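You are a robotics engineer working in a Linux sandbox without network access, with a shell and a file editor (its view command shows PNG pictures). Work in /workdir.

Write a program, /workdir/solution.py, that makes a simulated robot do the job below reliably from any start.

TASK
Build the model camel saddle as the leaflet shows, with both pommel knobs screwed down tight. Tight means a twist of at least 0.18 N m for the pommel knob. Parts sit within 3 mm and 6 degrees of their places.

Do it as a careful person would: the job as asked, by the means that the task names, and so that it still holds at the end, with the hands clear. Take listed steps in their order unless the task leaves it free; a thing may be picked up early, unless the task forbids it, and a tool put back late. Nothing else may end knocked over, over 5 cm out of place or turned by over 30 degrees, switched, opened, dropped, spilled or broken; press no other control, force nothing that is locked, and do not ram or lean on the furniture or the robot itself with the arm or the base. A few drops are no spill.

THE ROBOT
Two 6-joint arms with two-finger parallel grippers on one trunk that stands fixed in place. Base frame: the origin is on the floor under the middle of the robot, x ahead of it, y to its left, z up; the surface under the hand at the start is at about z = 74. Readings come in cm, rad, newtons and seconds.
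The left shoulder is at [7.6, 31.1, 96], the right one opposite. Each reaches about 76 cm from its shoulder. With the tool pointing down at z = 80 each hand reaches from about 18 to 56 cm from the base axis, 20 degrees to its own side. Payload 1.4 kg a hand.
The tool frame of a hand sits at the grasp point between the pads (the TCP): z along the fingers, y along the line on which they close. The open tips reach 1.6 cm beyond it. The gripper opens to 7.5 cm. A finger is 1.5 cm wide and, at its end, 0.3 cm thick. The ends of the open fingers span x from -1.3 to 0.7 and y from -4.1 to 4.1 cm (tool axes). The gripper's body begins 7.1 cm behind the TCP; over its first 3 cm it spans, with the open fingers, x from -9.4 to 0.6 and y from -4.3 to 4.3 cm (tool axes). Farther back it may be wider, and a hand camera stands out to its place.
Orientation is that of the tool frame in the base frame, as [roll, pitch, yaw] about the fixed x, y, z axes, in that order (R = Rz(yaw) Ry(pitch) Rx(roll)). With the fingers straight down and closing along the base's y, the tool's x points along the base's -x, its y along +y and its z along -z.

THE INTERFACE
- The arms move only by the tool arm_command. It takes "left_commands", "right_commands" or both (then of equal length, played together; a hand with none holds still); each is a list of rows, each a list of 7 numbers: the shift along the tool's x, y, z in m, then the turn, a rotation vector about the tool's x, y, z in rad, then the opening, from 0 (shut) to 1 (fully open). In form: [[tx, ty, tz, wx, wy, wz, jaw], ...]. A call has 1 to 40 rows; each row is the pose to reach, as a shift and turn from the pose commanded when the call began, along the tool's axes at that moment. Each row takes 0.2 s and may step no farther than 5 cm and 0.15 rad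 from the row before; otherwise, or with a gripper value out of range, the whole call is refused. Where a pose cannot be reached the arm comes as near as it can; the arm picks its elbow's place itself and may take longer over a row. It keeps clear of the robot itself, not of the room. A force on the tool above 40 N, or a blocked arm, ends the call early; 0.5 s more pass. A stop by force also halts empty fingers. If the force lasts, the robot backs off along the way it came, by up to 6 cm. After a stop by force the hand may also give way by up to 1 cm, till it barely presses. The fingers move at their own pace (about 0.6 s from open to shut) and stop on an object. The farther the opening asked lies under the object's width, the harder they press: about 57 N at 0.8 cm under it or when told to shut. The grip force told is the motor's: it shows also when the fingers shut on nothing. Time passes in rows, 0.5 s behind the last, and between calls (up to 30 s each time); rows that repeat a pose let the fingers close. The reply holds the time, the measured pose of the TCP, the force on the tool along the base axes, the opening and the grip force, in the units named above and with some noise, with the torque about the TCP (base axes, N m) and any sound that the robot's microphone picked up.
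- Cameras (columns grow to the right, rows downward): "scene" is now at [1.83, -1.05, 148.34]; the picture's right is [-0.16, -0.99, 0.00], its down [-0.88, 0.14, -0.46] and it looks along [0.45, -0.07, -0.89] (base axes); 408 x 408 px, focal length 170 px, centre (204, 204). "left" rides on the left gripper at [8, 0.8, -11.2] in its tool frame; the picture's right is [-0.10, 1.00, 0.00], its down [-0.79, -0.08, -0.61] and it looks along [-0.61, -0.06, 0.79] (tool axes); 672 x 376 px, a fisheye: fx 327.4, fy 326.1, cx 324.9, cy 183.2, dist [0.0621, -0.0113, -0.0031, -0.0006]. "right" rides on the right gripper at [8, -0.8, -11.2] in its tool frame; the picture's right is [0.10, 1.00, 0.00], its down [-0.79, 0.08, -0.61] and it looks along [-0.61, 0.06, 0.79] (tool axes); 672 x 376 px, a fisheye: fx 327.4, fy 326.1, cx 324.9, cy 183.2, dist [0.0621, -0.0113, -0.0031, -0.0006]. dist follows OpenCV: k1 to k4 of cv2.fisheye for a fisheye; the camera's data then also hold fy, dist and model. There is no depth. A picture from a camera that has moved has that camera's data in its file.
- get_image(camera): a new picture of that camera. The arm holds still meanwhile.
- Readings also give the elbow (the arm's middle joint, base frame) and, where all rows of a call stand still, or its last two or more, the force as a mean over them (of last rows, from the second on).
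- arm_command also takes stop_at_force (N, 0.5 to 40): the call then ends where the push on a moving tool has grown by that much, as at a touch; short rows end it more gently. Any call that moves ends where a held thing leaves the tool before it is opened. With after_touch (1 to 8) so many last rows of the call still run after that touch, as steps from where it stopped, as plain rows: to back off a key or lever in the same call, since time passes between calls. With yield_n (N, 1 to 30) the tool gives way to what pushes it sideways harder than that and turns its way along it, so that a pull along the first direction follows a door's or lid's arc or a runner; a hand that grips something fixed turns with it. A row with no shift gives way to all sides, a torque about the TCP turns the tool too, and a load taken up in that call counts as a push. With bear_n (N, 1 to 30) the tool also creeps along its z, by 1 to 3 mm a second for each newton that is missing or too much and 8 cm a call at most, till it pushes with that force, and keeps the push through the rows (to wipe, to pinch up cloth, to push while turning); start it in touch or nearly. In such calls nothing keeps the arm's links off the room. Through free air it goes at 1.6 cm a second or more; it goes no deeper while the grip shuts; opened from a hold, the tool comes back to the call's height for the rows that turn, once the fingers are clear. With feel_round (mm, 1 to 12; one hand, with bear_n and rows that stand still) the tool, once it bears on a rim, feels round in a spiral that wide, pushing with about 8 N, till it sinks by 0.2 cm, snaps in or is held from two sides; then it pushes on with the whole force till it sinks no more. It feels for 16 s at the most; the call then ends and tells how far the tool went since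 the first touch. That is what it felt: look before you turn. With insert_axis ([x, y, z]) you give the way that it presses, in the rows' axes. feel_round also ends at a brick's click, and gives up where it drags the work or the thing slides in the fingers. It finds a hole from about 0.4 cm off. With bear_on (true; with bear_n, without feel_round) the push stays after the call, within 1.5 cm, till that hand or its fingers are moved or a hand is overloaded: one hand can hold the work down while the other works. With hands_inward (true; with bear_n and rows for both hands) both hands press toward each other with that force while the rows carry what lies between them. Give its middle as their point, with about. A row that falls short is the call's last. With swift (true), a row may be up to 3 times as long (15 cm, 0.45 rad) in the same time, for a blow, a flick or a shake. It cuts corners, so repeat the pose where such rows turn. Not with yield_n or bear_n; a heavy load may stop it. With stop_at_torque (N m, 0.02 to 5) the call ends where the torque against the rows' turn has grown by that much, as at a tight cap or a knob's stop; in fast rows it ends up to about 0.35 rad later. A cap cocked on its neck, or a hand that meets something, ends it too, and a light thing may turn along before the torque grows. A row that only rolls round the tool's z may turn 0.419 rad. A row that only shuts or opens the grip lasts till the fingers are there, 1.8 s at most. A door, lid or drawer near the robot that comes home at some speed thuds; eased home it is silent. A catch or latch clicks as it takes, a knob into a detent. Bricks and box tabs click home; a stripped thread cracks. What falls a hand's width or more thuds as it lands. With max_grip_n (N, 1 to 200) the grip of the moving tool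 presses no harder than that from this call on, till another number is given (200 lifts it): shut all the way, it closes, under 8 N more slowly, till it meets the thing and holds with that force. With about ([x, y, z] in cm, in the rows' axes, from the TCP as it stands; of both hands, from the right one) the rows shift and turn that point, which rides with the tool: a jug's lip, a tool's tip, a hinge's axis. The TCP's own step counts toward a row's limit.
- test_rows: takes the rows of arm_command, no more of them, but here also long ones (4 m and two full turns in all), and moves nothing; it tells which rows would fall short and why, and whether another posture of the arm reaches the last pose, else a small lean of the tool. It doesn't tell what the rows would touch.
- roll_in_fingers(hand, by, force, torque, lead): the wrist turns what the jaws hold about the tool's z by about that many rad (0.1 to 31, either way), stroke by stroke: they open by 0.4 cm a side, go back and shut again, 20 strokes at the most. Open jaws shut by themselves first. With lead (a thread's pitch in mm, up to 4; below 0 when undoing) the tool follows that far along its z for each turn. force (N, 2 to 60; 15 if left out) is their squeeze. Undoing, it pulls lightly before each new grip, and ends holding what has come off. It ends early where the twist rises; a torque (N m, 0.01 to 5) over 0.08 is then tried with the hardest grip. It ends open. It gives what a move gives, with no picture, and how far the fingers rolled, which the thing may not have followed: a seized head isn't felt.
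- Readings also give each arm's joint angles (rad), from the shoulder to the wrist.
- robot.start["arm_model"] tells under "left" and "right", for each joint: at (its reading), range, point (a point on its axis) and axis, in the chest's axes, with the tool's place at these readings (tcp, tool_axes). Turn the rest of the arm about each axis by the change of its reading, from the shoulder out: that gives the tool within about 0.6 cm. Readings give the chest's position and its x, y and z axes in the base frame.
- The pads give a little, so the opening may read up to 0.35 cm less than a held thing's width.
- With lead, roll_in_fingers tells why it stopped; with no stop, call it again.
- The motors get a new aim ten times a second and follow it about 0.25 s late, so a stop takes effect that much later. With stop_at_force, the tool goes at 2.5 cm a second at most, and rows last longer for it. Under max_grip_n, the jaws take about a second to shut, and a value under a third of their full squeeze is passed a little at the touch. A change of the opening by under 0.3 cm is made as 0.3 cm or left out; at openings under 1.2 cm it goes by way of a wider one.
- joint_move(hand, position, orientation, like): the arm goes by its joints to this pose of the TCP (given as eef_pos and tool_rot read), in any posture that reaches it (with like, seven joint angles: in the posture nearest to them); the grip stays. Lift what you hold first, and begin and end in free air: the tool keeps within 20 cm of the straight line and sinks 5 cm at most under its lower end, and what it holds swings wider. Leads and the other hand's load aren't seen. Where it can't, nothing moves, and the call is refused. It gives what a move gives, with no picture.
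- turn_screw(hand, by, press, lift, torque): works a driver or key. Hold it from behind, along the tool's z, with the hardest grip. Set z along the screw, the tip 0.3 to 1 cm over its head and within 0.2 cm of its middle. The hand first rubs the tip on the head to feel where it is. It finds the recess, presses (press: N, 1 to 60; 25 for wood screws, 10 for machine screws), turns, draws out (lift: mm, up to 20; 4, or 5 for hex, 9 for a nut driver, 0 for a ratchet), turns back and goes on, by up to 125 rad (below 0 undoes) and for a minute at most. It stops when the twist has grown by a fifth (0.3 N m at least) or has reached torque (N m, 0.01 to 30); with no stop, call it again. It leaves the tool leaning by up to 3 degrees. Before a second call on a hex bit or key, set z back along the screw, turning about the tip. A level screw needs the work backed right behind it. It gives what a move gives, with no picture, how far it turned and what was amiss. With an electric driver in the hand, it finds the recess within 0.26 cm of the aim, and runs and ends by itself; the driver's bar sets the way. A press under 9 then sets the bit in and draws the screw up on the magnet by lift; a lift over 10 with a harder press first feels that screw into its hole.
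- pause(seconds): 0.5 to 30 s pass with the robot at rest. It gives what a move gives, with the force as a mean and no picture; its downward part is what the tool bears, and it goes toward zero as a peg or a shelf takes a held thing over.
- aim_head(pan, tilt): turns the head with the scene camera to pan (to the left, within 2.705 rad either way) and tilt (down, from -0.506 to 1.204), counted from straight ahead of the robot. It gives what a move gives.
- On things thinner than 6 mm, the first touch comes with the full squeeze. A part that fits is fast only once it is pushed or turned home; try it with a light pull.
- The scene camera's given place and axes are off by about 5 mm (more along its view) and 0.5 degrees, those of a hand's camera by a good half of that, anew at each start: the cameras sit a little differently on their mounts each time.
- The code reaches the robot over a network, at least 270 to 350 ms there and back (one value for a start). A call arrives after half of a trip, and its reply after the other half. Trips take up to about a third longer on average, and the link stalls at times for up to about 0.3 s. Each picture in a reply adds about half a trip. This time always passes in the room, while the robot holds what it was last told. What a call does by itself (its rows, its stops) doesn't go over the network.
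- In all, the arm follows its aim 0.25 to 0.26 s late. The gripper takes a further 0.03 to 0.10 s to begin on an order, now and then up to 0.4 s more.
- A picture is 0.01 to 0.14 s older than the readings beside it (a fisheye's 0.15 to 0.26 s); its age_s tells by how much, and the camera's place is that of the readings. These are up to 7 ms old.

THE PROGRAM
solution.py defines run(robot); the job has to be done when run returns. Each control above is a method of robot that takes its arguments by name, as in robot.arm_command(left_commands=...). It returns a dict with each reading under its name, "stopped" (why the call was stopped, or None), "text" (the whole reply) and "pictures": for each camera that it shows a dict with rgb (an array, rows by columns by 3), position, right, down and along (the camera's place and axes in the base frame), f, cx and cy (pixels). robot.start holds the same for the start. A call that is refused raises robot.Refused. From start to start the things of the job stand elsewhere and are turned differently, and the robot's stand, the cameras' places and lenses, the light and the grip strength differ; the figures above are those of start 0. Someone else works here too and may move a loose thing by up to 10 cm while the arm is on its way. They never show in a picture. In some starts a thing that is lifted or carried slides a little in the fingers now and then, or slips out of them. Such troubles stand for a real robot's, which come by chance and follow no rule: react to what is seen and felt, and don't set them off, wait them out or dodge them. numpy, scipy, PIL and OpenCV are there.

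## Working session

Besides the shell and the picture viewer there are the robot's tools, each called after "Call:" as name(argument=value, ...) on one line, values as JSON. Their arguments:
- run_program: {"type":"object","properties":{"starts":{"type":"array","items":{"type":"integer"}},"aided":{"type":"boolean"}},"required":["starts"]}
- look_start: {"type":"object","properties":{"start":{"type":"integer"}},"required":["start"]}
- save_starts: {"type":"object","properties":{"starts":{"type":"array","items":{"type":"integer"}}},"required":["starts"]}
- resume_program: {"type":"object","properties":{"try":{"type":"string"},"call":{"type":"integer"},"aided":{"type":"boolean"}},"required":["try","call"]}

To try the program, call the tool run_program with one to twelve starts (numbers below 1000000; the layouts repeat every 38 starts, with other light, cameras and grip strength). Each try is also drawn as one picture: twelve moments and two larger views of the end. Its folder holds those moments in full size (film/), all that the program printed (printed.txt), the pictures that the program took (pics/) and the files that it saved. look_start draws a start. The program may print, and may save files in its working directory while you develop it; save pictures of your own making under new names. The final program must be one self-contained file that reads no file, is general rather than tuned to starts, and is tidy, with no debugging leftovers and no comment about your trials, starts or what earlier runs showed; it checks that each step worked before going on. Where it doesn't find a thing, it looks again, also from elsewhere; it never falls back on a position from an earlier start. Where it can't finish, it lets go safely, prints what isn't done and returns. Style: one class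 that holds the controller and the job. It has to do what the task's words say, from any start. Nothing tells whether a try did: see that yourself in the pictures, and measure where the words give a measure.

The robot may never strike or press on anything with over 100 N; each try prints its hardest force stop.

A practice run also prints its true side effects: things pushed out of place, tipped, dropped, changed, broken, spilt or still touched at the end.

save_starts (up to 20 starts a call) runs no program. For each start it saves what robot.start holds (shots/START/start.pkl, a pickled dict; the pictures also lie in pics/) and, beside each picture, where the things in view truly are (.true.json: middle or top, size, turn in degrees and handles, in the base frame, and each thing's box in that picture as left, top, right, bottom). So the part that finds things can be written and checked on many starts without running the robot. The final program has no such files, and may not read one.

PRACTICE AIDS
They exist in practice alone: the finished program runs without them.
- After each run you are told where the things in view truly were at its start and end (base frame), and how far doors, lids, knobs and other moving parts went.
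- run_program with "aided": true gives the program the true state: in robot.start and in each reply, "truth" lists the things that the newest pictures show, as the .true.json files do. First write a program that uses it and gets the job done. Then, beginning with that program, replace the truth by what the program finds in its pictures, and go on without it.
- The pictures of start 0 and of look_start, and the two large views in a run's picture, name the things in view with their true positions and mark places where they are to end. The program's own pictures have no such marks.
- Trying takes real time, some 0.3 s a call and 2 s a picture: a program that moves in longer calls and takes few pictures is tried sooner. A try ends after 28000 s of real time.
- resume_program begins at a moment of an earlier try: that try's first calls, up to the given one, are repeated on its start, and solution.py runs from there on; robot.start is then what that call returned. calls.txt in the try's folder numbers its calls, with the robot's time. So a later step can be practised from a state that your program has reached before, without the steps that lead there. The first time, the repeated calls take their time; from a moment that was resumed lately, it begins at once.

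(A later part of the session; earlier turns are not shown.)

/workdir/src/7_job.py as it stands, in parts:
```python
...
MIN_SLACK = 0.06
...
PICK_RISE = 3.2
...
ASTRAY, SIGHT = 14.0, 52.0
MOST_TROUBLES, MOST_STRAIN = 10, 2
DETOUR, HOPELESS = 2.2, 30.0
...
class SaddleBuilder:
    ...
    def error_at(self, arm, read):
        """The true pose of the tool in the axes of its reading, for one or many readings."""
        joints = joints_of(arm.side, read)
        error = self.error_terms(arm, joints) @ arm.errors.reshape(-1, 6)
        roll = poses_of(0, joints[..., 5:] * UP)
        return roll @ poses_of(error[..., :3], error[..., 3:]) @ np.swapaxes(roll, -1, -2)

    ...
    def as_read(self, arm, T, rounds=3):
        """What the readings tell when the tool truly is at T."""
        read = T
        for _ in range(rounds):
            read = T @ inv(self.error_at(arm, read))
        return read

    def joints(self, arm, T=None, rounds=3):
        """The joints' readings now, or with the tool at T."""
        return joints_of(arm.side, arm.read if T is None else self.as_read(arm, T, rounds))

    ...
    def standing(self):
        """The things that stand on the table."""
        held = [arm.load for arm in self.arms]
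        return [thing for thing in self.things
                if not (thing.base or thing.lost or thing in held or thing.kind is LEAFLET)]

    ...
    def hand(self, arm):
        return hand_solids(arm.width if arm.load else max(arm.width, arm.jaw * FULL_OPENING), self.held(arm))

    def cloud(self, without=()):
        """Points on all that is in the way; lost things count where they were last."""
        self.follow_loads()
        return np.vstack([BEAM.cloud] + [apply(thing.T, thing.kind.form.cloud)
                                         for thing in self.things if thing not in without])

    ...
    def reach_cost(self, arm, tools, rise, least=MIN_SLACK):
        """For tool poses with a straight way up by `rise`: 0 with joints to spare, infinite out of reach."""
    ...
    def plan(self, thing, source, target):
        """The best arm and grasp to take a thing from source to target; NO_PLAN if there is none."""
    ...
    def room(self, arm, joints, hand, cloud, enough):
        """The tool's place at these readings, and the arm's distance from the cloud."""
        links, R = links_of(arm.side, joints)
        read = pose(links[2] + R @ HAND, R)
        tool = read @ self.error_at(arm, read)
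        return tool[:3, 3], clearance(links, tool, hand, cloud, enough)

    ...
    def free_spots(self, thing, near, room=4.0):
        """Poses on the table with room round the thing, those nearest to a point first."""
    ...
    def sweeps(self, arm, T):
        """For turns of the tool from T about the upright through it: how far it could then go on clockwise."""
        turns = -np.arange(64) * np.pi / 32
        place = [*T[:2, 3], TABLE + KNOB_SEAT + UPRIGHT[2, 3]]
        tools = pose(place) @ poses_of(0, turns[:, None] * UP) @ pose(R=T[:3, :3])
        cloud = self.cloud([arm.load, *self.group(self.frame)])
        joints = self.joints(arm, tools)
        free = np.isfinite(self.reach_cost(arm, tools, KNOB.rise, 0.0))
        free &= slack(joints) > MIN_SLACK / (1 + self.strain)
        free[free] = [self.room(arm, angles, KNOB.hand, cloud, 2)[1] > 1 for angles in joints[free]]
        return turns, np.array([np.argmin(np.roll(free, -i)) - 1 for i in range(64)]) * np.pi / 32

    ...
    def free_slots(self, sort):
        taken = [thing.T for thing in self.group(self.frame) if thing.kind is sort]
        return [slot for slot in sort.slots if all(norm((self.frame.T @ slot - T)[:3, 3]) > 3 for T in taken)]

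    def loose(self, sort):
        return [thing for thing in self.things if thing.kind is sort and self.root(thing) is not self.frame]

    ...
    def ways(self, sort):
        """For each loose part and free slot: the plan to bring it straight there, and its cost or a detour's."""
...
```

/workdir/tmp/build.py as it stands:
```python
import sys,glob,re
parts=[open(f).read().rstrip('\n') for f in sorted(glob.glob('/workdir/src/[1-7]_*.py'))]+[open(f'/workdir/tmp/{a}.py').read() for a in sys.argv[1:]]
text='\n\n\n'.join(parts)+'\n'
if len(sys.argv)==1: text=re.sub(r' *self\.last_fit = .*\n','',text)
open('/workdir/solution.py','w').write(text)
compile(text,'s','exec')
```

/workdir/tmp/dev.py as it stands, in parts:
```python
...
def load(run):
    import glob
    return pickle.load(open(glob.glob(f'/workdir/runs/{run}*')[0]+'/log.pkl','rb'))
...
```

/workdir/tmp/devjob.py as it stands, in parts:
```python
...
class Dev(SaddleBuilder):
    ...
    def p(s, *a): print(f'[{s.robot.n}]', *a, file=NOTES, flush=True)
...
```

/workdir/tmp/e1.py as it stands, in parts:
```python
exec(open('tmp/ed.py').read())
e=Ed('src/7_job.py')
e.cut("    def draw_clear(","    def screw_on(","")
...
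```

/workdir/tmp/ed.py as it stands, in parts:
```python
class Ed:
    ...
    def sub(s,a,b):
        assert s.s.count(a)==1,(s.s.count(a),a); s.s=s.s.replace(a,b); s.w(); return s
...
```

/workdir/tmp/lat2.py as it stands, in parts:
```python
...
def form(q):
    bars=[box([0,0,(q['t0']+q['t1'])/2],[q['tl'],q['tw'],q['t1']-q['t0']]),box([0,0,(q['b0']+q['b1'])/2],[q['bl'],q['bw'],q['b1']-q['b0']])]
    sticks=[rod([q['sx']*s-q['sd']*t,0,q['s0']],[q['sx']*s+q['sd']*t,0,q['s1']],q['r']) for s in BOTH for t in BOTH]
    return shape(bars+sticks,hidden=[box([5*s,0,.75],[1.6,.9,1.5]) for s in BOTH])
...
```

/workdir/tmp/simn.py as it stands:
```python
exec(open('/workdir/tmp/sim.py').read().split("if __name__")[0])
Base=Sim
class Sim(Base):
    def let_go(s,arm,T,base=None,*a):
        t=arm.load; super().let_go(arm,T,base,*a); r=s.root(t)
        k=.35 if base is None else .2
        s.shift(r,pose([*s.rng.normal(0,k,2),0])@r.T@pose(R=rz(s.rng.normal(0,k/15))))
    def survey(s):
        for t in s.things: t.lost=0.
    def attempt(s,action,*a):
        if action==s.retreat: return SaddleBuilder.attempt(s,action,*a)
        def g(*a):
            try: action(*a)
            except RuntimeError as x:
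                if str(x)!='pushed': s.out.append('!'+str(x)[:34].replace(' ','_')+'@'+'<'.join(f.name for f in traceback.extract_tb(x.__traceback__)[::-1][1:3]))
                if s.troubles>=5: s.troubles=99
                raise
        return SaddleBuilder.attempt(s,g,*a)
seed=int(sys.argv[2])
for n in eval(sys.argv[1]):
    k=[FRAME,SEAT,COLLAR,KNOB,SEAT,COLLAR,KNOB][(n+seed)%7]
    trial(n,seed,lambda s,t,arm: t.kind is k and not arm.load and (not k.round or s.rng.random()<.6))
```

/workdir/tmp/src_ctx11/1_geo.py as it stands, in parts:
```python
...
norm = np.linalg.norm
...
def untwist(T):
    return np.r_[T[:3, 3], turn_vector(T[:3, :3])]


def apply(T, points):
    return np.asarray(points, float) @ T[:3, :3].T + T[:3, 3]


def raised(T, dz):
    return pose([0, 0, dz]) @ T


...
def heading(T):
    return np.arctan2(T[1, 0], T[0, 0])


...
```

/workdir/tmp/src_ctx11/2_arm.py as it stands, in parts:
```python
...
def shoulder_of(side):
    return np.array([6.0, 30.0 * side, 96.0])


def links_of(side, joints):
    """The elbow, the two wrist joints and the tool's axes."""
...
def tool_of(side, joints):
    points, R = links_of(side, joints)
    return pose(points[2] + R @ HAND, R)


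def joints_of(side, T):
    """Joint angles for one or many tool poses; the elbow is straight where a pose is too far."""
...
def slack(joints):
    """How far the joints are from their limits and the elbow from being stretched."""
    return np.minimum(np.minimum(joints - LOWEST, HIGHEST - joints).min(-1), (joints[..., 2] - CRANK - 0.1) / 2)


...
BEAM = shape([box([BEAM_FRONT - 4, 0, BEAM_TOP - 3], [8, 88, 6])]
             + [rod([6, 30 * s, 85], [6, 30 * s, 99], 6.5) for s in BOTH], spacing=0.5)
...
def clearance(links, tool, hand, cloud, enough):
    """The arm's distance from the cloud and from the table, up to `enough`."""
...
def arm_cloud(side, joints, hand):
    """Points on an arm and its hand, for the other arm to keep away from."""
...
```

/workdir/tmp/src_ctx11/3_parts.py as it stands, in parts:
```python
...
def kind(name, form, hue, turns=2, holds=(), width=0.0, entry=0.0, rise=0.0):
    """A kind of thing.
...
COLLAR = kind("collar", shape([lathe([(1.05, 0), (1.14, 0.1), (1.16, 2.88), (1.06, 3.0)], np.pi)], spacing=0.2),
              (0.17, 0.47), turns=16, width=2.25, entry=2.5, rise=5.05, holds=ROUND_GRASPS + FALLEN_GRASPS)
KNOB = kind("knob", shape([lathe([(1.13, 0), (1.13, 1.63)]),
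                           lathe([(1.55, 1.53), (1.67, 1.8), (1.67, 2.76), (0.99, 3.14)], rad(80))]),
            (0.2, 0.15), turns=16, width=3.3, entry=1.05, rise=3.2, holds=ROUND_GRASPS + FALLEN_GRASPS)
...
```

```bash
cat /tmp/bash_jobs.1000/e08a1fda20a4/stdout /tmp/bash_jobs.1000/e08a1fda20a4/stderr
```

```text
 0 ok 20s >Fl0(34,3,90) Lr0 Lr10 Al0 Al15 Sr10 [push seat 35,-44] Sr10 Cl0 Cl15 Kr0s4.0 >Kr30(48,4,68) Kl0s4.1
 1 FAIL 26s Lr0 Lr10 Al0 Al15 Sr10 Cl0 [push collar 38,22] Cl0 Cl15 Kr0s4.2 >Kr0(28,-12,135) Kl0 !the_hand's_goal_is_blocked_or_out_@approach<approach Kl0c4.7
 2 ok 26s Ll20 Ll30 Al0 Al15 Sl0 Cl0 Cl0 >Kr0(36,-4,22) [push knob 41,-25] >Kr0(32,-8,22) Kl0s4.3 >Kr45(36,-4,0) Kl0s4.1
 3 ok 22s >Fr0(29,6,90) Lr10 Lr0 Al0 Al0 Sl10 [push seat 34,-23] Sr10 Cl0 Cl0 Kr0s4.2 >Kr0(28,-12,45) Kl0s4.1
 4 ok 31s >Cl0(28,28,0) >Fl0(29,3,90) Lr0 Lr0 Al0 Al15 Sr0 Cl0 [push collar 34,35] Cl0 Cl15 Kr0s4.2 >Kr30(44,8,135) Kl0s4.2
 5 ok 38s >Sr-10(48,-44,0) >Kr0(28,-20,0) [push knob 26,1] >Kl0(48,12,67) >Fr35(34,-6,135) Lr0 Lr0 Al55c7.1 >Al70(52,4,135)c3.8 Al30 Sr0 Cl0 Cr0 Kr0s4.1 Kl0s4.1
 6 ok 25s >Fl0(34,21,120) [push frame 39,16] >Fl0(34,21,120) Ll30 Lr30 Al0 Al0 >Sr0(32,-16,135) Sl10 Cl0 Cl0 Kl0s4.1 >Kl-20(24,4,90) Kl0s4.2
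 7 ok 22s >Fl0(34,9,45) Lr10 Lr10 Al0 Al0 Sl0 [push seat 32,-10] Sr10 Cl0 Cl-20 Kr0s4.1 >Kr55(32,28,22)c2.6 Kl0s4.1
 8 ok 26s >Fl0(34,3,60) Lr0 Lr10 Al0 Al15 Sr10 Cl0 [push collar 34,36] Cl0 Cr0c3.6 VIEW0 Kr0s4.1 >Kr30(24,20,112) Kl0s4.0
 9 ok 24s >Kl0(40,32,23) [push knob 54,1] >Fl0(36,6,90) Lr30 Lr50 Al0 Al15 Sr10 Cl0 Cl15 Kr0s4.1 >Kl15(52,12,158) Kl0s4.1
10 ok 23s >Fr0(29,0,90) Lr0 Lr30 Al15 Al15 Sr0 [push seat 44,-30] Sr0 Cl0 Cl15 Kr0s4.1 >Kr30(44,4,0) Kl0s4.0
11 ok 15s >Fl0(32,9,75) Lr0 Lr10 Al0 Al0 Sr10 Cl0 Cl0 [push collar 49,12] Cl0 Kl0s4.2 Kl0s4.2
12 ok 37s >Sr10(52,-36,0) >Fl0(34,9,60) Lr0 Lr10 Al0 Al-15 Sr10 Cl0 Cl0 Kr0 [push knob 63,-15] >Kr30(24,-8,158) Kl0s4.0 >Kr30(52,-28,22) Kr0s4.0
13 FAIL 32s >Fl0(34,3,120) [push frame 41,7] >Fl0(34,3,120) Ll60 Ll60c3.0 Al0 Al15 Sr-20c3.8 Cl0 Cl30 Kl0s4.1 Kr0c3.3 !the_hand's_goal_is_blocked_or_out_@approach<approach Kr0c5.0
14 ok 24s HOOK [push seat 21,-6] >Fl0(36,15,75) Lr20 Ll20 Al0 Al0 >Sr-20(52,-12,90)c7.7 Sr20c4.2 Cl0 Cl15 >Kr0(24,-8,158) Kl0s4.1 >Kr45(48,4,68) Kl0s4.1
15 ok 27s >Kr0(48,-32,113) >Fr0(29,6,90) Lr0 Lr0 Al0 Al15 Sr10 Cl15 Cl-20 [push collar 23,35] Cl0 Kr0s4.1 >Kr0(32,-12,68) Kl0s4.2
16 ok 21s >Fl0(32,9,75) Lr0 Lr10 Al0 Al0 Sr10 Cl0 Cl0 Kl0 [push knob 49,1] Kl0s4.1 Kr0s4.1
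17 ok 21s >Fl0(29,15,90) Lr20 Lr0 Al0 Al0 Sl10 [push seat 32,-8] Sl0 Cl0 Cl0 VIEW0 Kl0s4.0 >Kr30(44,4,0) Kl0s4.1
18 ok 38s >Sr0(44,-28,135) >Cl0(36,28,135) [push collar 39,22] >Fl0(36,3,90) Lr0 Lr30 Al15 Al15 Sr10 Cl0 Cl15 Kr0s4.2 >Kl55(48,20,67)c2.5 Kl0s4.1
19 ok 31s >Cr-20(24,-12,22) VIEW6 >Fl0(29,9,90) Lr0 Lr10 Al0 Al0 Sr10 Cl0 Cl0 Kr0s4.1 >Kr30(44,8,112) [push knob 57,-28] >Kr15(44,-0,112) Kl0s4.2
20 ok 37s >Sl0(36,44,45) >Cl0(28,28,90) >Fl0(34,3,90) [push frame 38,5] >Fl0(34,3,90) Lr10 Lr0 Al0 Al15 Sl10 Cl0 Cl15 Kr0s4.1 >Kl45(48,16,67) Kl0s4.1
21 ok 25s >Fl0(36,21,45) Lr30 Ll30 Al0 Al0 Sl0 [push seat 28,-8] Sl0 Cl-20 Cl-20 >Kr0(36,-4,90) Kl0s4.2 >Kr0(36,-4,135) Kl0s4.2
22 ok 23s >Fl0(32,-0,90) Lr10 Lr50 Al0 Al15 Sr0 Cl0 Cl15 [push collar 61,29] Cl15 Kr0s4.2 >Kr30(48,12,90) Kl0s4.1
23 ok 23s >Fl0(32,3,90) Lr0 Lr0 Al0 Al15 Sr10 Cl15 Cl0 VIEW0 Kr0 [push knob 57,-36] Kr0s4.2 >Kr30(48,8,158) Kl0s4.2
24 ok 23s Ll10 Ll20 Al0 Al0 Sl0 [push seat 26,1] Sl0 Cl0 Cl-20 >Kr0(28,-12,112) Kl0s4.0 >Kr15(28,-4,45) Kl0s4.0
25 ok 30s >Fl0(36,0,75) Lr0 Lr20 Al0 Al15 >Sl40(28,-32,90)c2.5 Sr10 Cl0 Cl15 [push collar 27,36] Cl15 Kr0s4.2 >Kr0(24,-16,23) Kl0s4.0
26 ok 32s >Cr0(36,-20,158) >Fl0(34,6,75) Lr0 Lr10 Al0 Al15 Sl10 Cl0 Cr0 Kr0s4.1 >Kr30(28,-12,68) [push knob 63,-47] >Kr30(28,-12,68) Kl0s4.2
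27 ok 20s Ll20 Ll30 Al0 Al15 >Sr0(24,-16,90) Sl0 Cl0 Cl0 Kl0s4.2 Kl0s4.1
28 ok 24s >Fl0(36,15,15) Ll30 Ll40 Al0 Al15 Sl10 [push seat 44,-18] Sl20c2.9 Cl0 Cl0 Kl0s4.1 >Kr0(32,-8,68) Kl0s4.2
29 ok 23s >Fl0(32,6,75) Lr0 Lr10 Al0 Al15 Sr10 Cl0 Cr30 [push collar 50,12] Cl15 Kr0s4.1 >Kr30(48,8,158) Kl0s4.1
30 ok 36s >Cr0(28,-12,112) >Fl0(29,6,90) Lr0 Lr30 Al15 Al15 Sr0 Cl0 Cr0 Kr0 [push knob 38,-29] Kr0s4.1 >Kr45(44,8,90)c3.2 Kl0s4.2
31 ok 45s >Kr0(44,-16,135) >Cl0(32,40,0) >Fl0(36,3,90) Lr20 Lr50 Al0 Al15 Sr10 [push seat 46,-32] Sr10 Cl0 Cl30 Kr0s4.1 >Kr0(32,-16,67) Kl0s4.1
32 ok 84s >Sr0(52,-32,0) >Kr0(36,-20,23) >Kr0(36,-28,0) >Fl20(42,0,90) Lr20~15c3.3 Lr0~22c4.2 Al15 Al30 Sr10 Cl0 Cl30 Kr0s2.1 >Kr30(36,20,45) Kl0s4.1
33 ok 32s >Fl0(34,6,60) Lr0 Lr20 Al0 Al15 Sr10 Cl0 Cl-20 Kr0 [push knob 64,-30] >Kr30(52,-36,113) Kr0s4.2 >Kr45(48,-0,45) Kl0s4.0
34 ok 30s >Cl0(28,44,68) >Fl0(32,9,75) [push frame 37,10] >Fl0(32,9,75) Lr10 Lr10 Al0 Al0 Sl0 Cl0 Cl0 Kr0s4.1 >Kr30(48,4,135) Kl0s4.1
35 ok 26s Ll20 Ll40 Al0 Al0 Sl0 [push seat 24,-22] Sl10 Cl0 Cl0 >Kr0(28,-8,68) Kl0s4.1 >Kr0(36,-4,112) Kl0s4.1
36 ok 27s >Fl0(36,3,75) Lr0 Lr20 Al0 Al15 Sr10 Cl0 [push collar 28,46] Cl0 Cl30 >Kr45(24,20,45) Kl0s4.2 >Kr45(48,-28,0) Kr0s4.0
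37 ok 25s >Fl0(34,9,90) Lr0 Lr20 Al15 Al15 Sr10 Cl0 Cl15 Kr0s1.8 >Kr58(48,16,158)c4.6 [push knob 72,-11] >Kr53(48,16,158)c4.3 VIEW0 Kl0s4.1

real	9m46.832s
user	17m41.469s
sys	0m20.548s
```

```bash
cd /workdir && cat > tmp/d1.py <<'E'
src=open('/workdir/tmp/simn.py').read()
exec(src.split("seed=int")[0])
B2=Sim
class Sim(B2):
    def travel(s,arm,goal):
        try: return super().travel(arm,goal)
        except RuntimeError as x:
            other=s.arms[arm.side>0];h=s.hand(arm);T=tool_of(arm.side,goal)
            print(x,arm.name,arm.load and arm.load.kind.name,goal,slack(goal),T[:3,3],np.degrees(heading(T)),'other',s.room(arm,goal,h,arm_cloud(other.side,s.joints(other),s.hand(other)),5)[1],'beam',s.room(arm,goal,h,BEAM.cloud,5)[1],[(t.kind.name,round(s.room(arm,goal,h,apply(t.T,t.kind.form.cloud),5)[1],2)) for t in s.things if t is not arm.load and s.room(arm,goal,h,apply(t.T,t.kind.form.cloud),5)[1]<1],file=sys.stderr); raise
exec("seed=int"+src.split("seed=int")[1])
E
(python3 tmp/d1.py "[1]" 1 2>&1 | cut -c1-330) & (python3 tmp/d1.py "[13]" 1 2>&1 | cut -c1-330); wait
```

```text
the hand's goal is blocked or out of reach left knob [-0.62  0.78  0.82  1.54  0.02 -0.15] -0.0025663620710476565 [39.73  6.85 96.14] 135.90689579652394 other 5 beam 5 []
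the hand's goal is blocked or out of reach left knob [-0.62  0.78  0.82  1.54  0.02 -0.15] -0.0025663620710476565 [39.73  6.85 96.14] 135.90689579652394 other 5 beam 5 []
the hand's goal is blocked or out of reach left knob [-0.62  0.78  0.82  1.54  0.02 -0.15] -0.0025663620710476565 [39.73  6.85 96.14] 135.90689579652394 other 5 beam 5 []
the hand's goal is blocked or out of reach left knob [-0.62  0.78  0.82  1.54  0.02 -0.15] -0.0025888866026486657 [39.73  6.85 96.14] 135.90692993177848 other 5 beam 5 []
the hand's goal is blocked or out of reach left knob [-0.62  0.78  0.82  1.54  0.02 -0.15] -0.0025888866026486657 [39.73  6.85 96.14] 135.90692993177848 other 5 beam 5 []
 1 FAIL 45s Lr0 Lr10 Al0 Al15 Sr10 Cl0 [push collar 38,22] Cl0 Cl15 Kr0s4.2 >Kr0(28,-12,135) Kl0 !the_hand's_goal_is_blocked_or_out_@travel<approach Kl0c4.7
the hand's goal is blocked or out of reach right knob [ 0.57  0.79  0.81  1.54  0.01 -0.76] -0.00314837901550602 [39.81 -4.55 95.65] 169.07504234799083 other 5 beam 5 []
the hand's goal is blocked or out of reach right knob [ 0.57  0.79  0.81  1.54  0.01 -0.76] -0.00314837901550602 [39.81 -4.55 95.65] 169.07504234799083 other 5 beam 5 []
the hand's goal is blocked or out of reach right knob [ 0.57  0.79  0.81  1.54  0.01 -0.76] -0.00314837901550602 [39.81 -4.55 95.65] 169.07504234799083 other 5 beam 5 []
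the hand's goal is blocked or out of reach right knob [ 0.57  0.79  0.81  1.54  0.01 -0.76] -0.003151306165502188 [39.81 -4.55 95.65] 169.07503691937885 other 5 beam 5 []
the hand's goal is blocked or out of reach right knob [ 0.57  0.79  0.81  1.54  0.01 -0.76] -0.003151306165502188 [39.81 -4.55 95.65] 169.07503691937885 other 5 beam 5 []
13 FAIL 55s >Fl0(34,3,120) [push frame 41,7] >Fl0(34,3,120) Ll60 Ll60c3.0 Al0 Al15 Sr-20c3.8 Cl0 Cl30 Kl0s4.1 Kr0c3.3 !the_hand's_goal_is_blocked_or_out_@travel<approach Kr0c5.0
```

```bash
cd /workdir && python3 - <<'E'
exec(open('tmp/ed.py').read())
e=Ed('src/7_job.py')
e.sub("self.reach_cost(arm, tools, KNOB.rise, 0.0)","self.reach_cost(arm, tools, KNOB.rise, MIN_SLACK / 2)")
E
for s in 2 3 4; do bash tmp/simall.sh "range(38)" $s simn > tmp/simn$s.txt; done; grep -h "FAIL\|!\|LIMIT\|rror" tmp/simn[234].txt | cut -c1-300; wc -l tmp/simn[234].txt
```

```text
Still running in the background as job /tmp/bash_jobs.1000/bbb9513281ea (pid 9445).
```

```bash
cat /tmp/bash_jobs.1000/bbb9513281ea/stdout /tmp/bash_jobs.1000/bbb9513281ea/stderr
```

```text
32 ok 32s >Kr0(36,-16,23) [push knob 39,-14] >Cl0(36,40,158) >Fl0(42,6,90) Lr0~8 Lr20~22c4.5 Al0 Al15 Sr10 Cl0 Cl15 >Kl30(36,28,90) Kl0s4.0 !no_arm_can_bring_the_knob@fetch<work Kr0s1.2
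24 ok 25s Ll10 Ll20 Al0 Al15 Sl0 Cl0 Cl-20 >Kr0(28,-8,158) [push knob 56,-16] >Kr0(28,-8,22) Kl0s4.1 !no_arm_can_bring_the_knob@fetch<work >Kr30(28,-4,68) Kl0c3.1s0.9
30 FAIL 39s >Cr0(36,-16,90) [push collar 35,-1] >Cr0(40,-28,90) >Fl0(29,3,90) Lr0 Lr20 Al0 Al0 Sr10 Cl0 Cr0 Kr0s4.1 !no_arm_can_bring_the_knob@fetch<work
15 FAIL 25s Lr0 Lr20 Al0 Al0 Sr10 Cl0 Cl-20c2.7 [push collar 18,35] !no_arm_can_bring_the_collar@fetch<work
   38 tmp/simn2.txt
   38 tmp/simn3.txt
   38 tmp/simn4.txt
  114 total
```

```bash
cd /workdir && grep -l "30 FAIL" tmp/simn[234].txt; grep -l "15 FAIL" tmp/simn[234].txt; cat > tmp/d2.py <<'E'
src=open('/workdir/tmp/simn.py').read()
exec(src.split("seed=int")[0])
B2=Sim
class Sim(B2):
    def find_no_way(s,t):
        tg=s.frame.T@s.free_slots(t.kind)[0]
        sp=np.array(list(s.free_spots(t,t.T[:3,3])))
        print(t.T[:3,3],tg[:3,3],'self',s.plan(t,t.T,t.T).cost,'tg',s.plan(t,tg,tg).cost,len(sp),[(w.cost,w.plan.cost) for w in s.ways(t.kind)],
          [(p[:2,3].tolist(),round(s.plan(t,t.T,p).cost,1),round(s.plan(t,p,tg).cost,1)) for p in sp if s.plan(t,t.T,p).cost<99 and p[1,3]>-22],[(o.kind.name,o.T[:2,3].round()) for o in s.standing()],file=sys.stderr)
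        if s.strain==2: s.troubles=99
        super().find_no_way(t)
exec("seed=int"+src.split("seed=int")[1])
E
python3 tmp/d2.py "[30]" $(grep -l "30 FAIL" tmp/simn[234].txt | grep -o "[0-9]") 2>&1 | cut -c1-1300
```

```text
tmp/simn3.txt
tmp/simn4.txt
[71.  -6.5 74. ] [29.37 11.35 90.4 ] self inf tg -0.18327469390258877 64 [(np.float64(17.01672530609741), inf)] [] [('frame', array([29.,  3.])), ('arch rack', array([49., 40.])), ('lattice rack', array([ 51., -15.])), ('knob', array([71., -6.]))]
[71.  -6.5 74. ] [29.37 11.35 90.4 ] self inf tg -0.18327469390258877 64 [(np.float64(17.01672530609741), inf)] [] [('frame', array([29.,  3.])), ('arch rack', array([49., 40.])), ('lattice rack', array([ 51., -15.])), ('knob', array([71., -6.]))]
[71.  -6.5 74. ] [29.37 11.35 90.4 ] self inf tg 0.4585232603445005 64 [(np.float64(17.40142984158633), inf)] [] [('frame', array([29.,  3.])), ('arch rack', array([49., 40.])), ('lattice rack', array([ 51., -15.])), ('knob', array([71., -6.]))]
30 FAIL 37s >Cr0(36,-16,90) [push collar 35,-1] >Cr0(40,-28,90) >Fl0(29,3,90) Lr0 Lr20 Al0 Al0 Sr10 Cl0 Cr0 Kr0s4.1 !no_arm_can_bring_the_knob@find_no_way<fetch
```

```bash
cd /workdir && cat > tmp/d3.py <<'E'
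exec(open('/workdir/tmp/sim.py').read().split("if __name")[0])
for seed in (3,0):
    s=Sim(30,seed);t=max(s.loose(KNOB),key=lambda t:t.T[0,3]);arm=s.arms[1];cloud=s.cloud([t])
    print(seed,t.T[:3,3],s.things[0].T[:3,3])
    for i in range(len(KNOB.costs)):
        T=t.T@KNOB.takes[i]
        lo,hi=[slack(joints_of(arm.side,s.as_read(arm,raised(T,h),1))) for h in (-.3,PICK_RISE)]
        j=np.minimum(lo,hi).argmax()
        if min(lo[j],hi[j])>-.2:
            print(i,round(np.degrees(np.arccos(-T[j][2,2]))),KNOB.takes[i,0][:3,3],round(lo[j],2),round(hi[j],2),s.joints(arm,T[j]),round(clearance(links_of(arm.side,joints_of(arm.side,T[j]))[0],T[j],KNOB.hand,cloud,5),2), (untwist(s.error_at(arm,T[j]))*[1,1,1,57,57,57]).round(1))
far=[]
for n in range(38):
    s=Sim(n,0)
    for t in s.loose(KNOB)+s.loose(COLLAR):
        d=min(norm(t.T[:2,3]-shoulder_of(a)[:2]) for a in (1,-1))
        if d>62: far.append((n,t.kind.name,round(d,1)))
print(far)
E
python3 tmp/d3.py; sed -n 75,124p src/2_arm.py; grep -H "PICK . knob \[ *\(6[6-9]\|7\)" runs/0[23]*/notes.txt
```

```text
3 [71.  -6.5 74. ] [70.44 20.48 74.  ]
0 0 [0.  0.  2.3] -0.05 -0.05 [ 0.3   1.52  0.24  1.49  0.09 -0.07] 1.07 [-1.2  1.3  0.1  4.6 -6.6 -0.1]
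1 15 [0.  0.  2.3] -0.05 -0.05 [ 0.31  1.5   0.24  1.25  0.07 -0.08] 0.96 [-1.   1.2  0.3  4.7 -6.8 -0.2]
2 20 [0.  0.  2.3] -0.05 -0.05 [ 0.46  1.52  0.24  1.42 -0.27  1.73] -1.4 [-0.7 -1.7  0.3  4.7  4.9  0.9]
3 30 [0.  0.  2.3] -0.05 -0.05 [ 0.31  1.51  0.24  0.98  0.05 -0.08] 0.82 [-0.9  1.1  0.4  4.8 -6.9 -0.3]
4 35 [0.  0.  2.3] -0.05 -0.05 [ 0.52  1.56  0.24  1.38 -0.53  1.65] -1.59 [-0.7 -1.7  0.3  4.9  5.   0.8]
5 0 [0.  0.  3.1] -0.05 -0.05 [ 0.3   1.51  0.24  1.5   0.09 -0.07] 1.15 [-1.2  1.3  0.1  4.6 -6.6 -0.1]
6 45 [0.  0.  2.3] -0.05 -0.05 [ 0.32  1.54  0.24  0.69  0.03 -0.07] -0.05 [-0.8  1.   0.5  5.  -7.1 -0.4]
7 20 [0.  0.  3.1] -0.05 -0.05 [ 0.46  1.51  0.24  1.43 -0.27  1.73] -1.52 [-0.7 -1.7  0.3  4.7  4.9  0.9]
8 55 [0.  0.  2.3] 0.1 0.09 [ 0.33  1.44  0.53  0.32  0.01 -0.07] -1.62 [-0.5  0.7  0.6  5.1 -6.3 -0.5]
9 46 [-0.8  0.   3. ] -0.05 -0.05 [ 0.32  1.53  0.24  0.68  0.03 -0.08] -0.52 [-0.8  1.   0.5  5.  -7.1 -0.4]
10 49 [-0.8  0.   3. ] -0.05 -0.05 [ 0.32  1.54  0.24  0.62  0.02 -0.07] -0.65 [-0.7  0.8  0.5  5.  -6.6 -0.4]
11 53 [-0.8  0.   3. ] 0.11 0.09 [ 0.33  1.4   0.57  0.36  0.01 -0.07] -1.05 [-0.5  0.7  0.6  5.1 -6.2 -0.5]
12 58 [-0.8  0.   3. ] 0.25 0.25 [ 0.33  1.29  0.85  0.09  0.   -0.07] -1.84 [-0.4  0.6  0.6  5.1 -5.9 -0.5]
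13 72 [-0.7  0.   2.3] 0.43 0.44 [ 0.34  1.24  1.2  -0.46 -0.02 -0.05] -3.42 [-0.2  0.4  0.7  5.3 -5.5 -0.6]
14 37 [0.8 0.  2.9] -0.05 -0.05 [ 0.53  1.56  0.24  1.39 -0.57  1.63] -1.56 [-0.7 -1.7  0.3  5.   5.   0.8]
15 41 [0.8 0.  2.9] -0.05 -0.05 [ 0.55  1.57  0.24  1.39 -0.64  1.61] -1.51 [-0.7 -1.6  0.3  5.   5.   0.8]
16 90 [-0.7  0.   2.3] 0.5 0.53 [ 0.35  1.34  1.34 -1.01 -0.03 -0.02] -8.0 [-0.1  0.3  1.   5.7 -5.5 -0.8]
18 115 [-0.7  0.   2.3] 0.13 0.09 [ 0.21  1.75  0.89 -1.42  0.46 -0.15] -12.92 [-0.1  0.6  1.4  4.6 -7.9 -1.1]
0 [71.  -6.5 74. ] [70.44 20.48 74.  ]
0 0 [0.  0.  2.3] -0.05 -0.05 [ 0.34  1.51  0.24  1.39 -0.   -0.11] 1.07 [0. 0. 0. 0. 0. 0.]
1 15 [0.  0.  2.3] -0.05 -0.05 [ 0.35  1.5   0.24  1.14 -0.03 -0.12] 0.96 [0. 0. 0. 0. 0. 0.]
2 20 [0.  0.  2.3] -0.05 -0.05 [ 0.48  1.55  0.24  1.45 -0.34  1.3 ] -1.55 [0. 0. 0. 0. 0. 0.]
3 30 [0.  0.  2.3] -0.05 -0.05 [ 0.36  1.51  0.24  0.87 -0.06 -0.11] 0.82 [0. 0. 0. 0. 0. 0.]
4 35 [0.  0.  2.3] -0.05 -0.05 [ 0.53  1.59  0.24  1.52 -0.58  1.21] -2.28 [0. 0. 0. 0. 0. 0.]
5 0 [0.  0.  3.1] -0.05 -0.05 [ 0.34  1.5   0.24  1.4  -0.   -0.11] 1.15 [0. 0. 0. 0. 0. 0.]
6 45 [0.  0.  2.3] -0.05 -0.05 [ 0.36  1.56  0.24  0.56 -0.1  -0.1 ] -0.05 [0. 0. 0. 0. 0. 0.]
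7 20 [0.  0.  3.1] -0.05 -0.05 [ 0.48  1.53  0.24  1.46 -0.34  1.3 ] -1.46 [0. 0. 0. 0. 0. 0.]
8 55 [0.  0.  2.3] 0.19 0.2 [ 0.37  1.38  0.72  0.08 -0.12 -0.08] -1.62 [0. 0. 0. 0. 0. 0.]
9 46 [-0.8  0.   3. ] -0.05 -0.05 [ 0.37  1.55  0.24  0.55 -0.1  -0.1 ] -0.52 [0. 0. 0. 0. 0. 0.]
10 49 [-0.8  0.   3. ] 0.08 0.06 [ 0.37  1.44  0.5   0.35 -0.11 -0.09] -0.65 [0. 0. 0. 0. 0. 0.]
11 53 [-0.8  0.   3. ] 0.21 0.21 [ 0.37  1.34  0.76  0.13 -0.11 -0.09] -1.05 [0. 0. 0. 0. 0. 0.]
12 58 [-0.8  0.   3. ] 0.3 0.31 [ 0.37  1.28  0.94 -0.09 -0.12 -0.08] -1.84 [0. 0. 0. 0. 0. 0.]
13 72 [-0.7  0.   2.3] 0.43 0.45 [ 0.38  1.28  1.2  -0.59 -0.15 -0.05] -3.42 [0. 0. 0. 0. 0. 0.]
14 37 [0.8 0.  2.9] -0.05 -0.05 [ 0.56  1.59  0.24  1.27 -0.64  1.65] -1.56 [0. 0. 0. 0. 0. 0.]
15 41 [0.8 0.  2.9] -0.05 -0.05 [ 0.57  1.6   0.24  1.25 -0.71  1.64] -1.51 [0. 0. 0. 0. 0. 0.]
16 90 [-0.7  0.   2.3] 0.43 0.46 [ 0.39  1.42  1.25 -1.1  -0.16 -0.  ] -8.0 [0. 0. 0. 0. 0. 0.]
18 115 [-0.7  0.   2.3] 0.09 0.05 [ 0.26  1.94  0.58 -1.41  0.33 -0.16] -12.92 [0. 0. 0. 0. 0. 0.]
[(7, 'knob', np.float64(68.4)), (18, 'knob', np.float64(67.4)), (30, 'knob', np.float64(69.1)), (33, 'knob', np.float64(65.5)), (36, 'knob', np.float64(63.7)), (36, 'knob', np.float64(63.6)), (37, 'knob', np.float64(69.4))]

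def hand_solids(width, load=()):
    """The planes and corners of the hand's solids in the tool's axes; `load` lists the held (shape, pose)."""
    parts = [(piece, T) for piece in FINGER.solids for T in finger_poses(width)]
    parts += [(piece, np.eye(4)) for piece in HAND_BODY] + [(form.hull, T) for form, T in load]
    corners = [apply(T, piece.corners) for piece, T in parts]
    boxes = np.array([(points.min(0), points.max(0)) for points in corners])
    return Record(planes=[piece.planes @ inv(T) for piece, T in parts], corners=np.vstack(corners),
                  boxes=boxes, low=boxes[:, 0].min(0), high=boxes[:, 1].max(0))


def within(points, low, high):
    """The columns of `points` that lie between the bounds."""
    return points[:, ((points > low[:, None]) & (points < high[:, None])).all(0)]


def clearance(links, tool, hand, cloud, enough):
    """The arm's distance from the cloud and from the table, up to `enough`."""
    R, tip = tool[:3, :3], tool[:3, 3]
    room = min(enough, (hand.corners @ R[2]).min() + tip[2] - TABLE + 0.3)
    local = within(R.T @ cloud.T - (tip @ R)[:, None], hand.low - room, hand.high + room)
    for planes, (low, high) in zip(hand.planes, hand.boxes):
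        near = within(local, low - room, high + room)
        if near.size:
            room = min(room, (planes[:, :3] @ near + planes[:, 3:]).max(0).min())
    high = cloud[cloud[:, 2] > links[:, 2].min() - 5 - room]
    for a, b, radius in ((links[0], links[1], 5.0), (links[1], links[2], 4.2)):
        if len(high):
            along = np.clip((high - a) @ (b - a) / ((b - a) @ (b - a)), 0, 1)
            room = min(room, norm(high - a - along[:, None] * (b - a), axis=1).min() - radius)
    return room


def arm_cloud(side, joints, hand):
    """Points on an arm and its hand, for the other arm to keep away from."""
    links, R = links_of(side, joints)
    spine = np.vstack([np.linspace(links[0], links[1], 9), links[2]])
    skin = (spine[:, None] + 4.5 * np.vstack([np.eye(3), -np.eye(3)])).reshape(-1, 3)
    return np.vstack([skin] + [apply(tool_of(side, joints), np.stack(np.meshgrid(*np.linspace(low, high, 4).T), -1))
                               .reshape(-1, 3) for low, high in hand.boxes])


def joint_path(side, corners, step, turn_step):
    """Joint angles along the straight ways between the corners, in steps of limited length and turn."""
    path = []
    for a, b in zip(corners, corners[1:]):
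        poses = [tool_of(side, joints) for joints in np.linspace(a, b, 6)]
        gaps = np.array([gap(A, B) for A, B in zip(poses, poses[1:])]).max(0) * 5
        path += list(np.linspace(a, b, int(max(gaps[0] / step, gaps[1] / turn_step)) + 2)[1:])
    return path
runs/028_start394/notes.txt:[660] PICK r knob [ 66. -15.] at [0. 0.] pitch 45 yaw 22 cost 1.7
runs/029_start425/notes.txt:[725] PICK r knob [69. -5.] at [0. 0.] pitch 55 yaw 23 cost 2.7
runs/029_start432/notes.txt:[729] PICK r knob [ 66. -15.] at [0. 0.] pitch 45 yaw 22 cost 1.7
runs/029_start436/notes.txt:[651] PICK l knob [68.  3.] at [0. 0.] pitch 55 yaw -23 cost 2.5
runs/030_start428/notes.txt:[654] PICK r knob [ 67. -40.] at [0. 0.] pitch 30 yaw 0 cost 1.7
runs/030_start448/notes.txt:[673] PICK r knob [71. -7.] at [0. 0.] pitch 55 yaw 45 cost 4.6
runs/030_start455/notes.txt:[630] PICK r knob [ 75. -19.] at [-0.7 -0.3] pitch 58 yaw 22 cost 4.1
runs/033_start501/notes.txt:[640] PICK r knob [70. -5.] at [0. 0.] pitch 55 yaw 23 cost 2.7
runs/033_start504/notes.txt:[638] PICK r knob [ 67. -40.] at [0. 0.] pitch 30 yaw 0 cost 1.7
runs/033_start504/notes.txt:[647] PICK r knob [ 67. -41.] at [0. 0.] pitch 45 yaw -23 cost 1.7
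runs/033_start504/notes.txt:[655] PICK r knob [ 67. -40.] at [0. 0.] pitch 45 yaw -23 cost 1.8
runs/033_start504/notes.txt:[663] PICK r knob [ 67. -40.] at [0. 0.] pitch 45 yaw -23 cost 1.8
runs/033_start504/notes.txt:[671] PICK r knob [ 67. -40.] at [0. 0.] pitch 45 yaw -23 cost 2.9
runs/033_start504/notes.txt:[679] PICK r knob [ 67. -41.] at [0. 0.] pitch 45 yaw -23 cost 1.8
runs/033_start504/notes.txt:[687] PICK r knob [ 66. -40.] at [0. 0.] pitch 45 yaw -23 cost 1.8
runs/033_start504/notes.txt:[695] PICK r knob [ 67. -40.] at [0. 0.] pitch 45 yaw -23 cost 2.5
runs/033_start504/notes.txt:[703] PICK r knob [ 67. -40.] at [0. 0.] pitch 45 yaw -23 cost 3.4
runs/033_start508/notes.txt:[653] PICK r knob [ 66. -15.] at [0. 0.] pitch 45 yaw 22 cost 1.7
runs/036_start504/notes.txt:[622] PICK r knob [ 67. -40.] at [0. 0.] pitch 45 yaw -23 cost 1.7
runs/036_start565/notes.txt:[596] PICK r knob [ 72. -28.] at [0. 0.] pitch 55 yaw 23 cost 2.6
runs/036_start568/notes.txt:[478] PICK r knob [ 70. -27.] at [0. 0.] pitch 45 yaw 0 cost 1.7
runs/036_start568/notes.txt:[764] PICK r knob [ 67. -10.] at [0. 0.] pitch 45 yaw 22 cost 2.2
runs/038_start618/notes.txt:[608] PICK r knob [ 66. -40.] at [0. 0.] pitch 45 yaw -23 cost 1.7
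runs/039_start622/notes.txt:[658] PICK r knob [ 66. -14.] at [0. 0.] pitch 45 yaw 22 cost 1.7
runs/039_start626/notes.txt:[755] PICK l knob [68.  3.] at [0. 0.] pitch 55 yaw -23 cost 2.5
```

```bash
cd /workdir && sed -i 's/MOST_TROUBLES, MOST_STRAIN = 10, 2/MOST_TROUBLES, MOST_STRAIN = 10, 3/' src/7_job.py && python3 tmp/build.py devjob && python3 -c "import ast;ast.parse(open('solution.py').read())" && df -h /workdir | tail -1
```

```text
/dev/vda        252G   12G   70G  15% /
```

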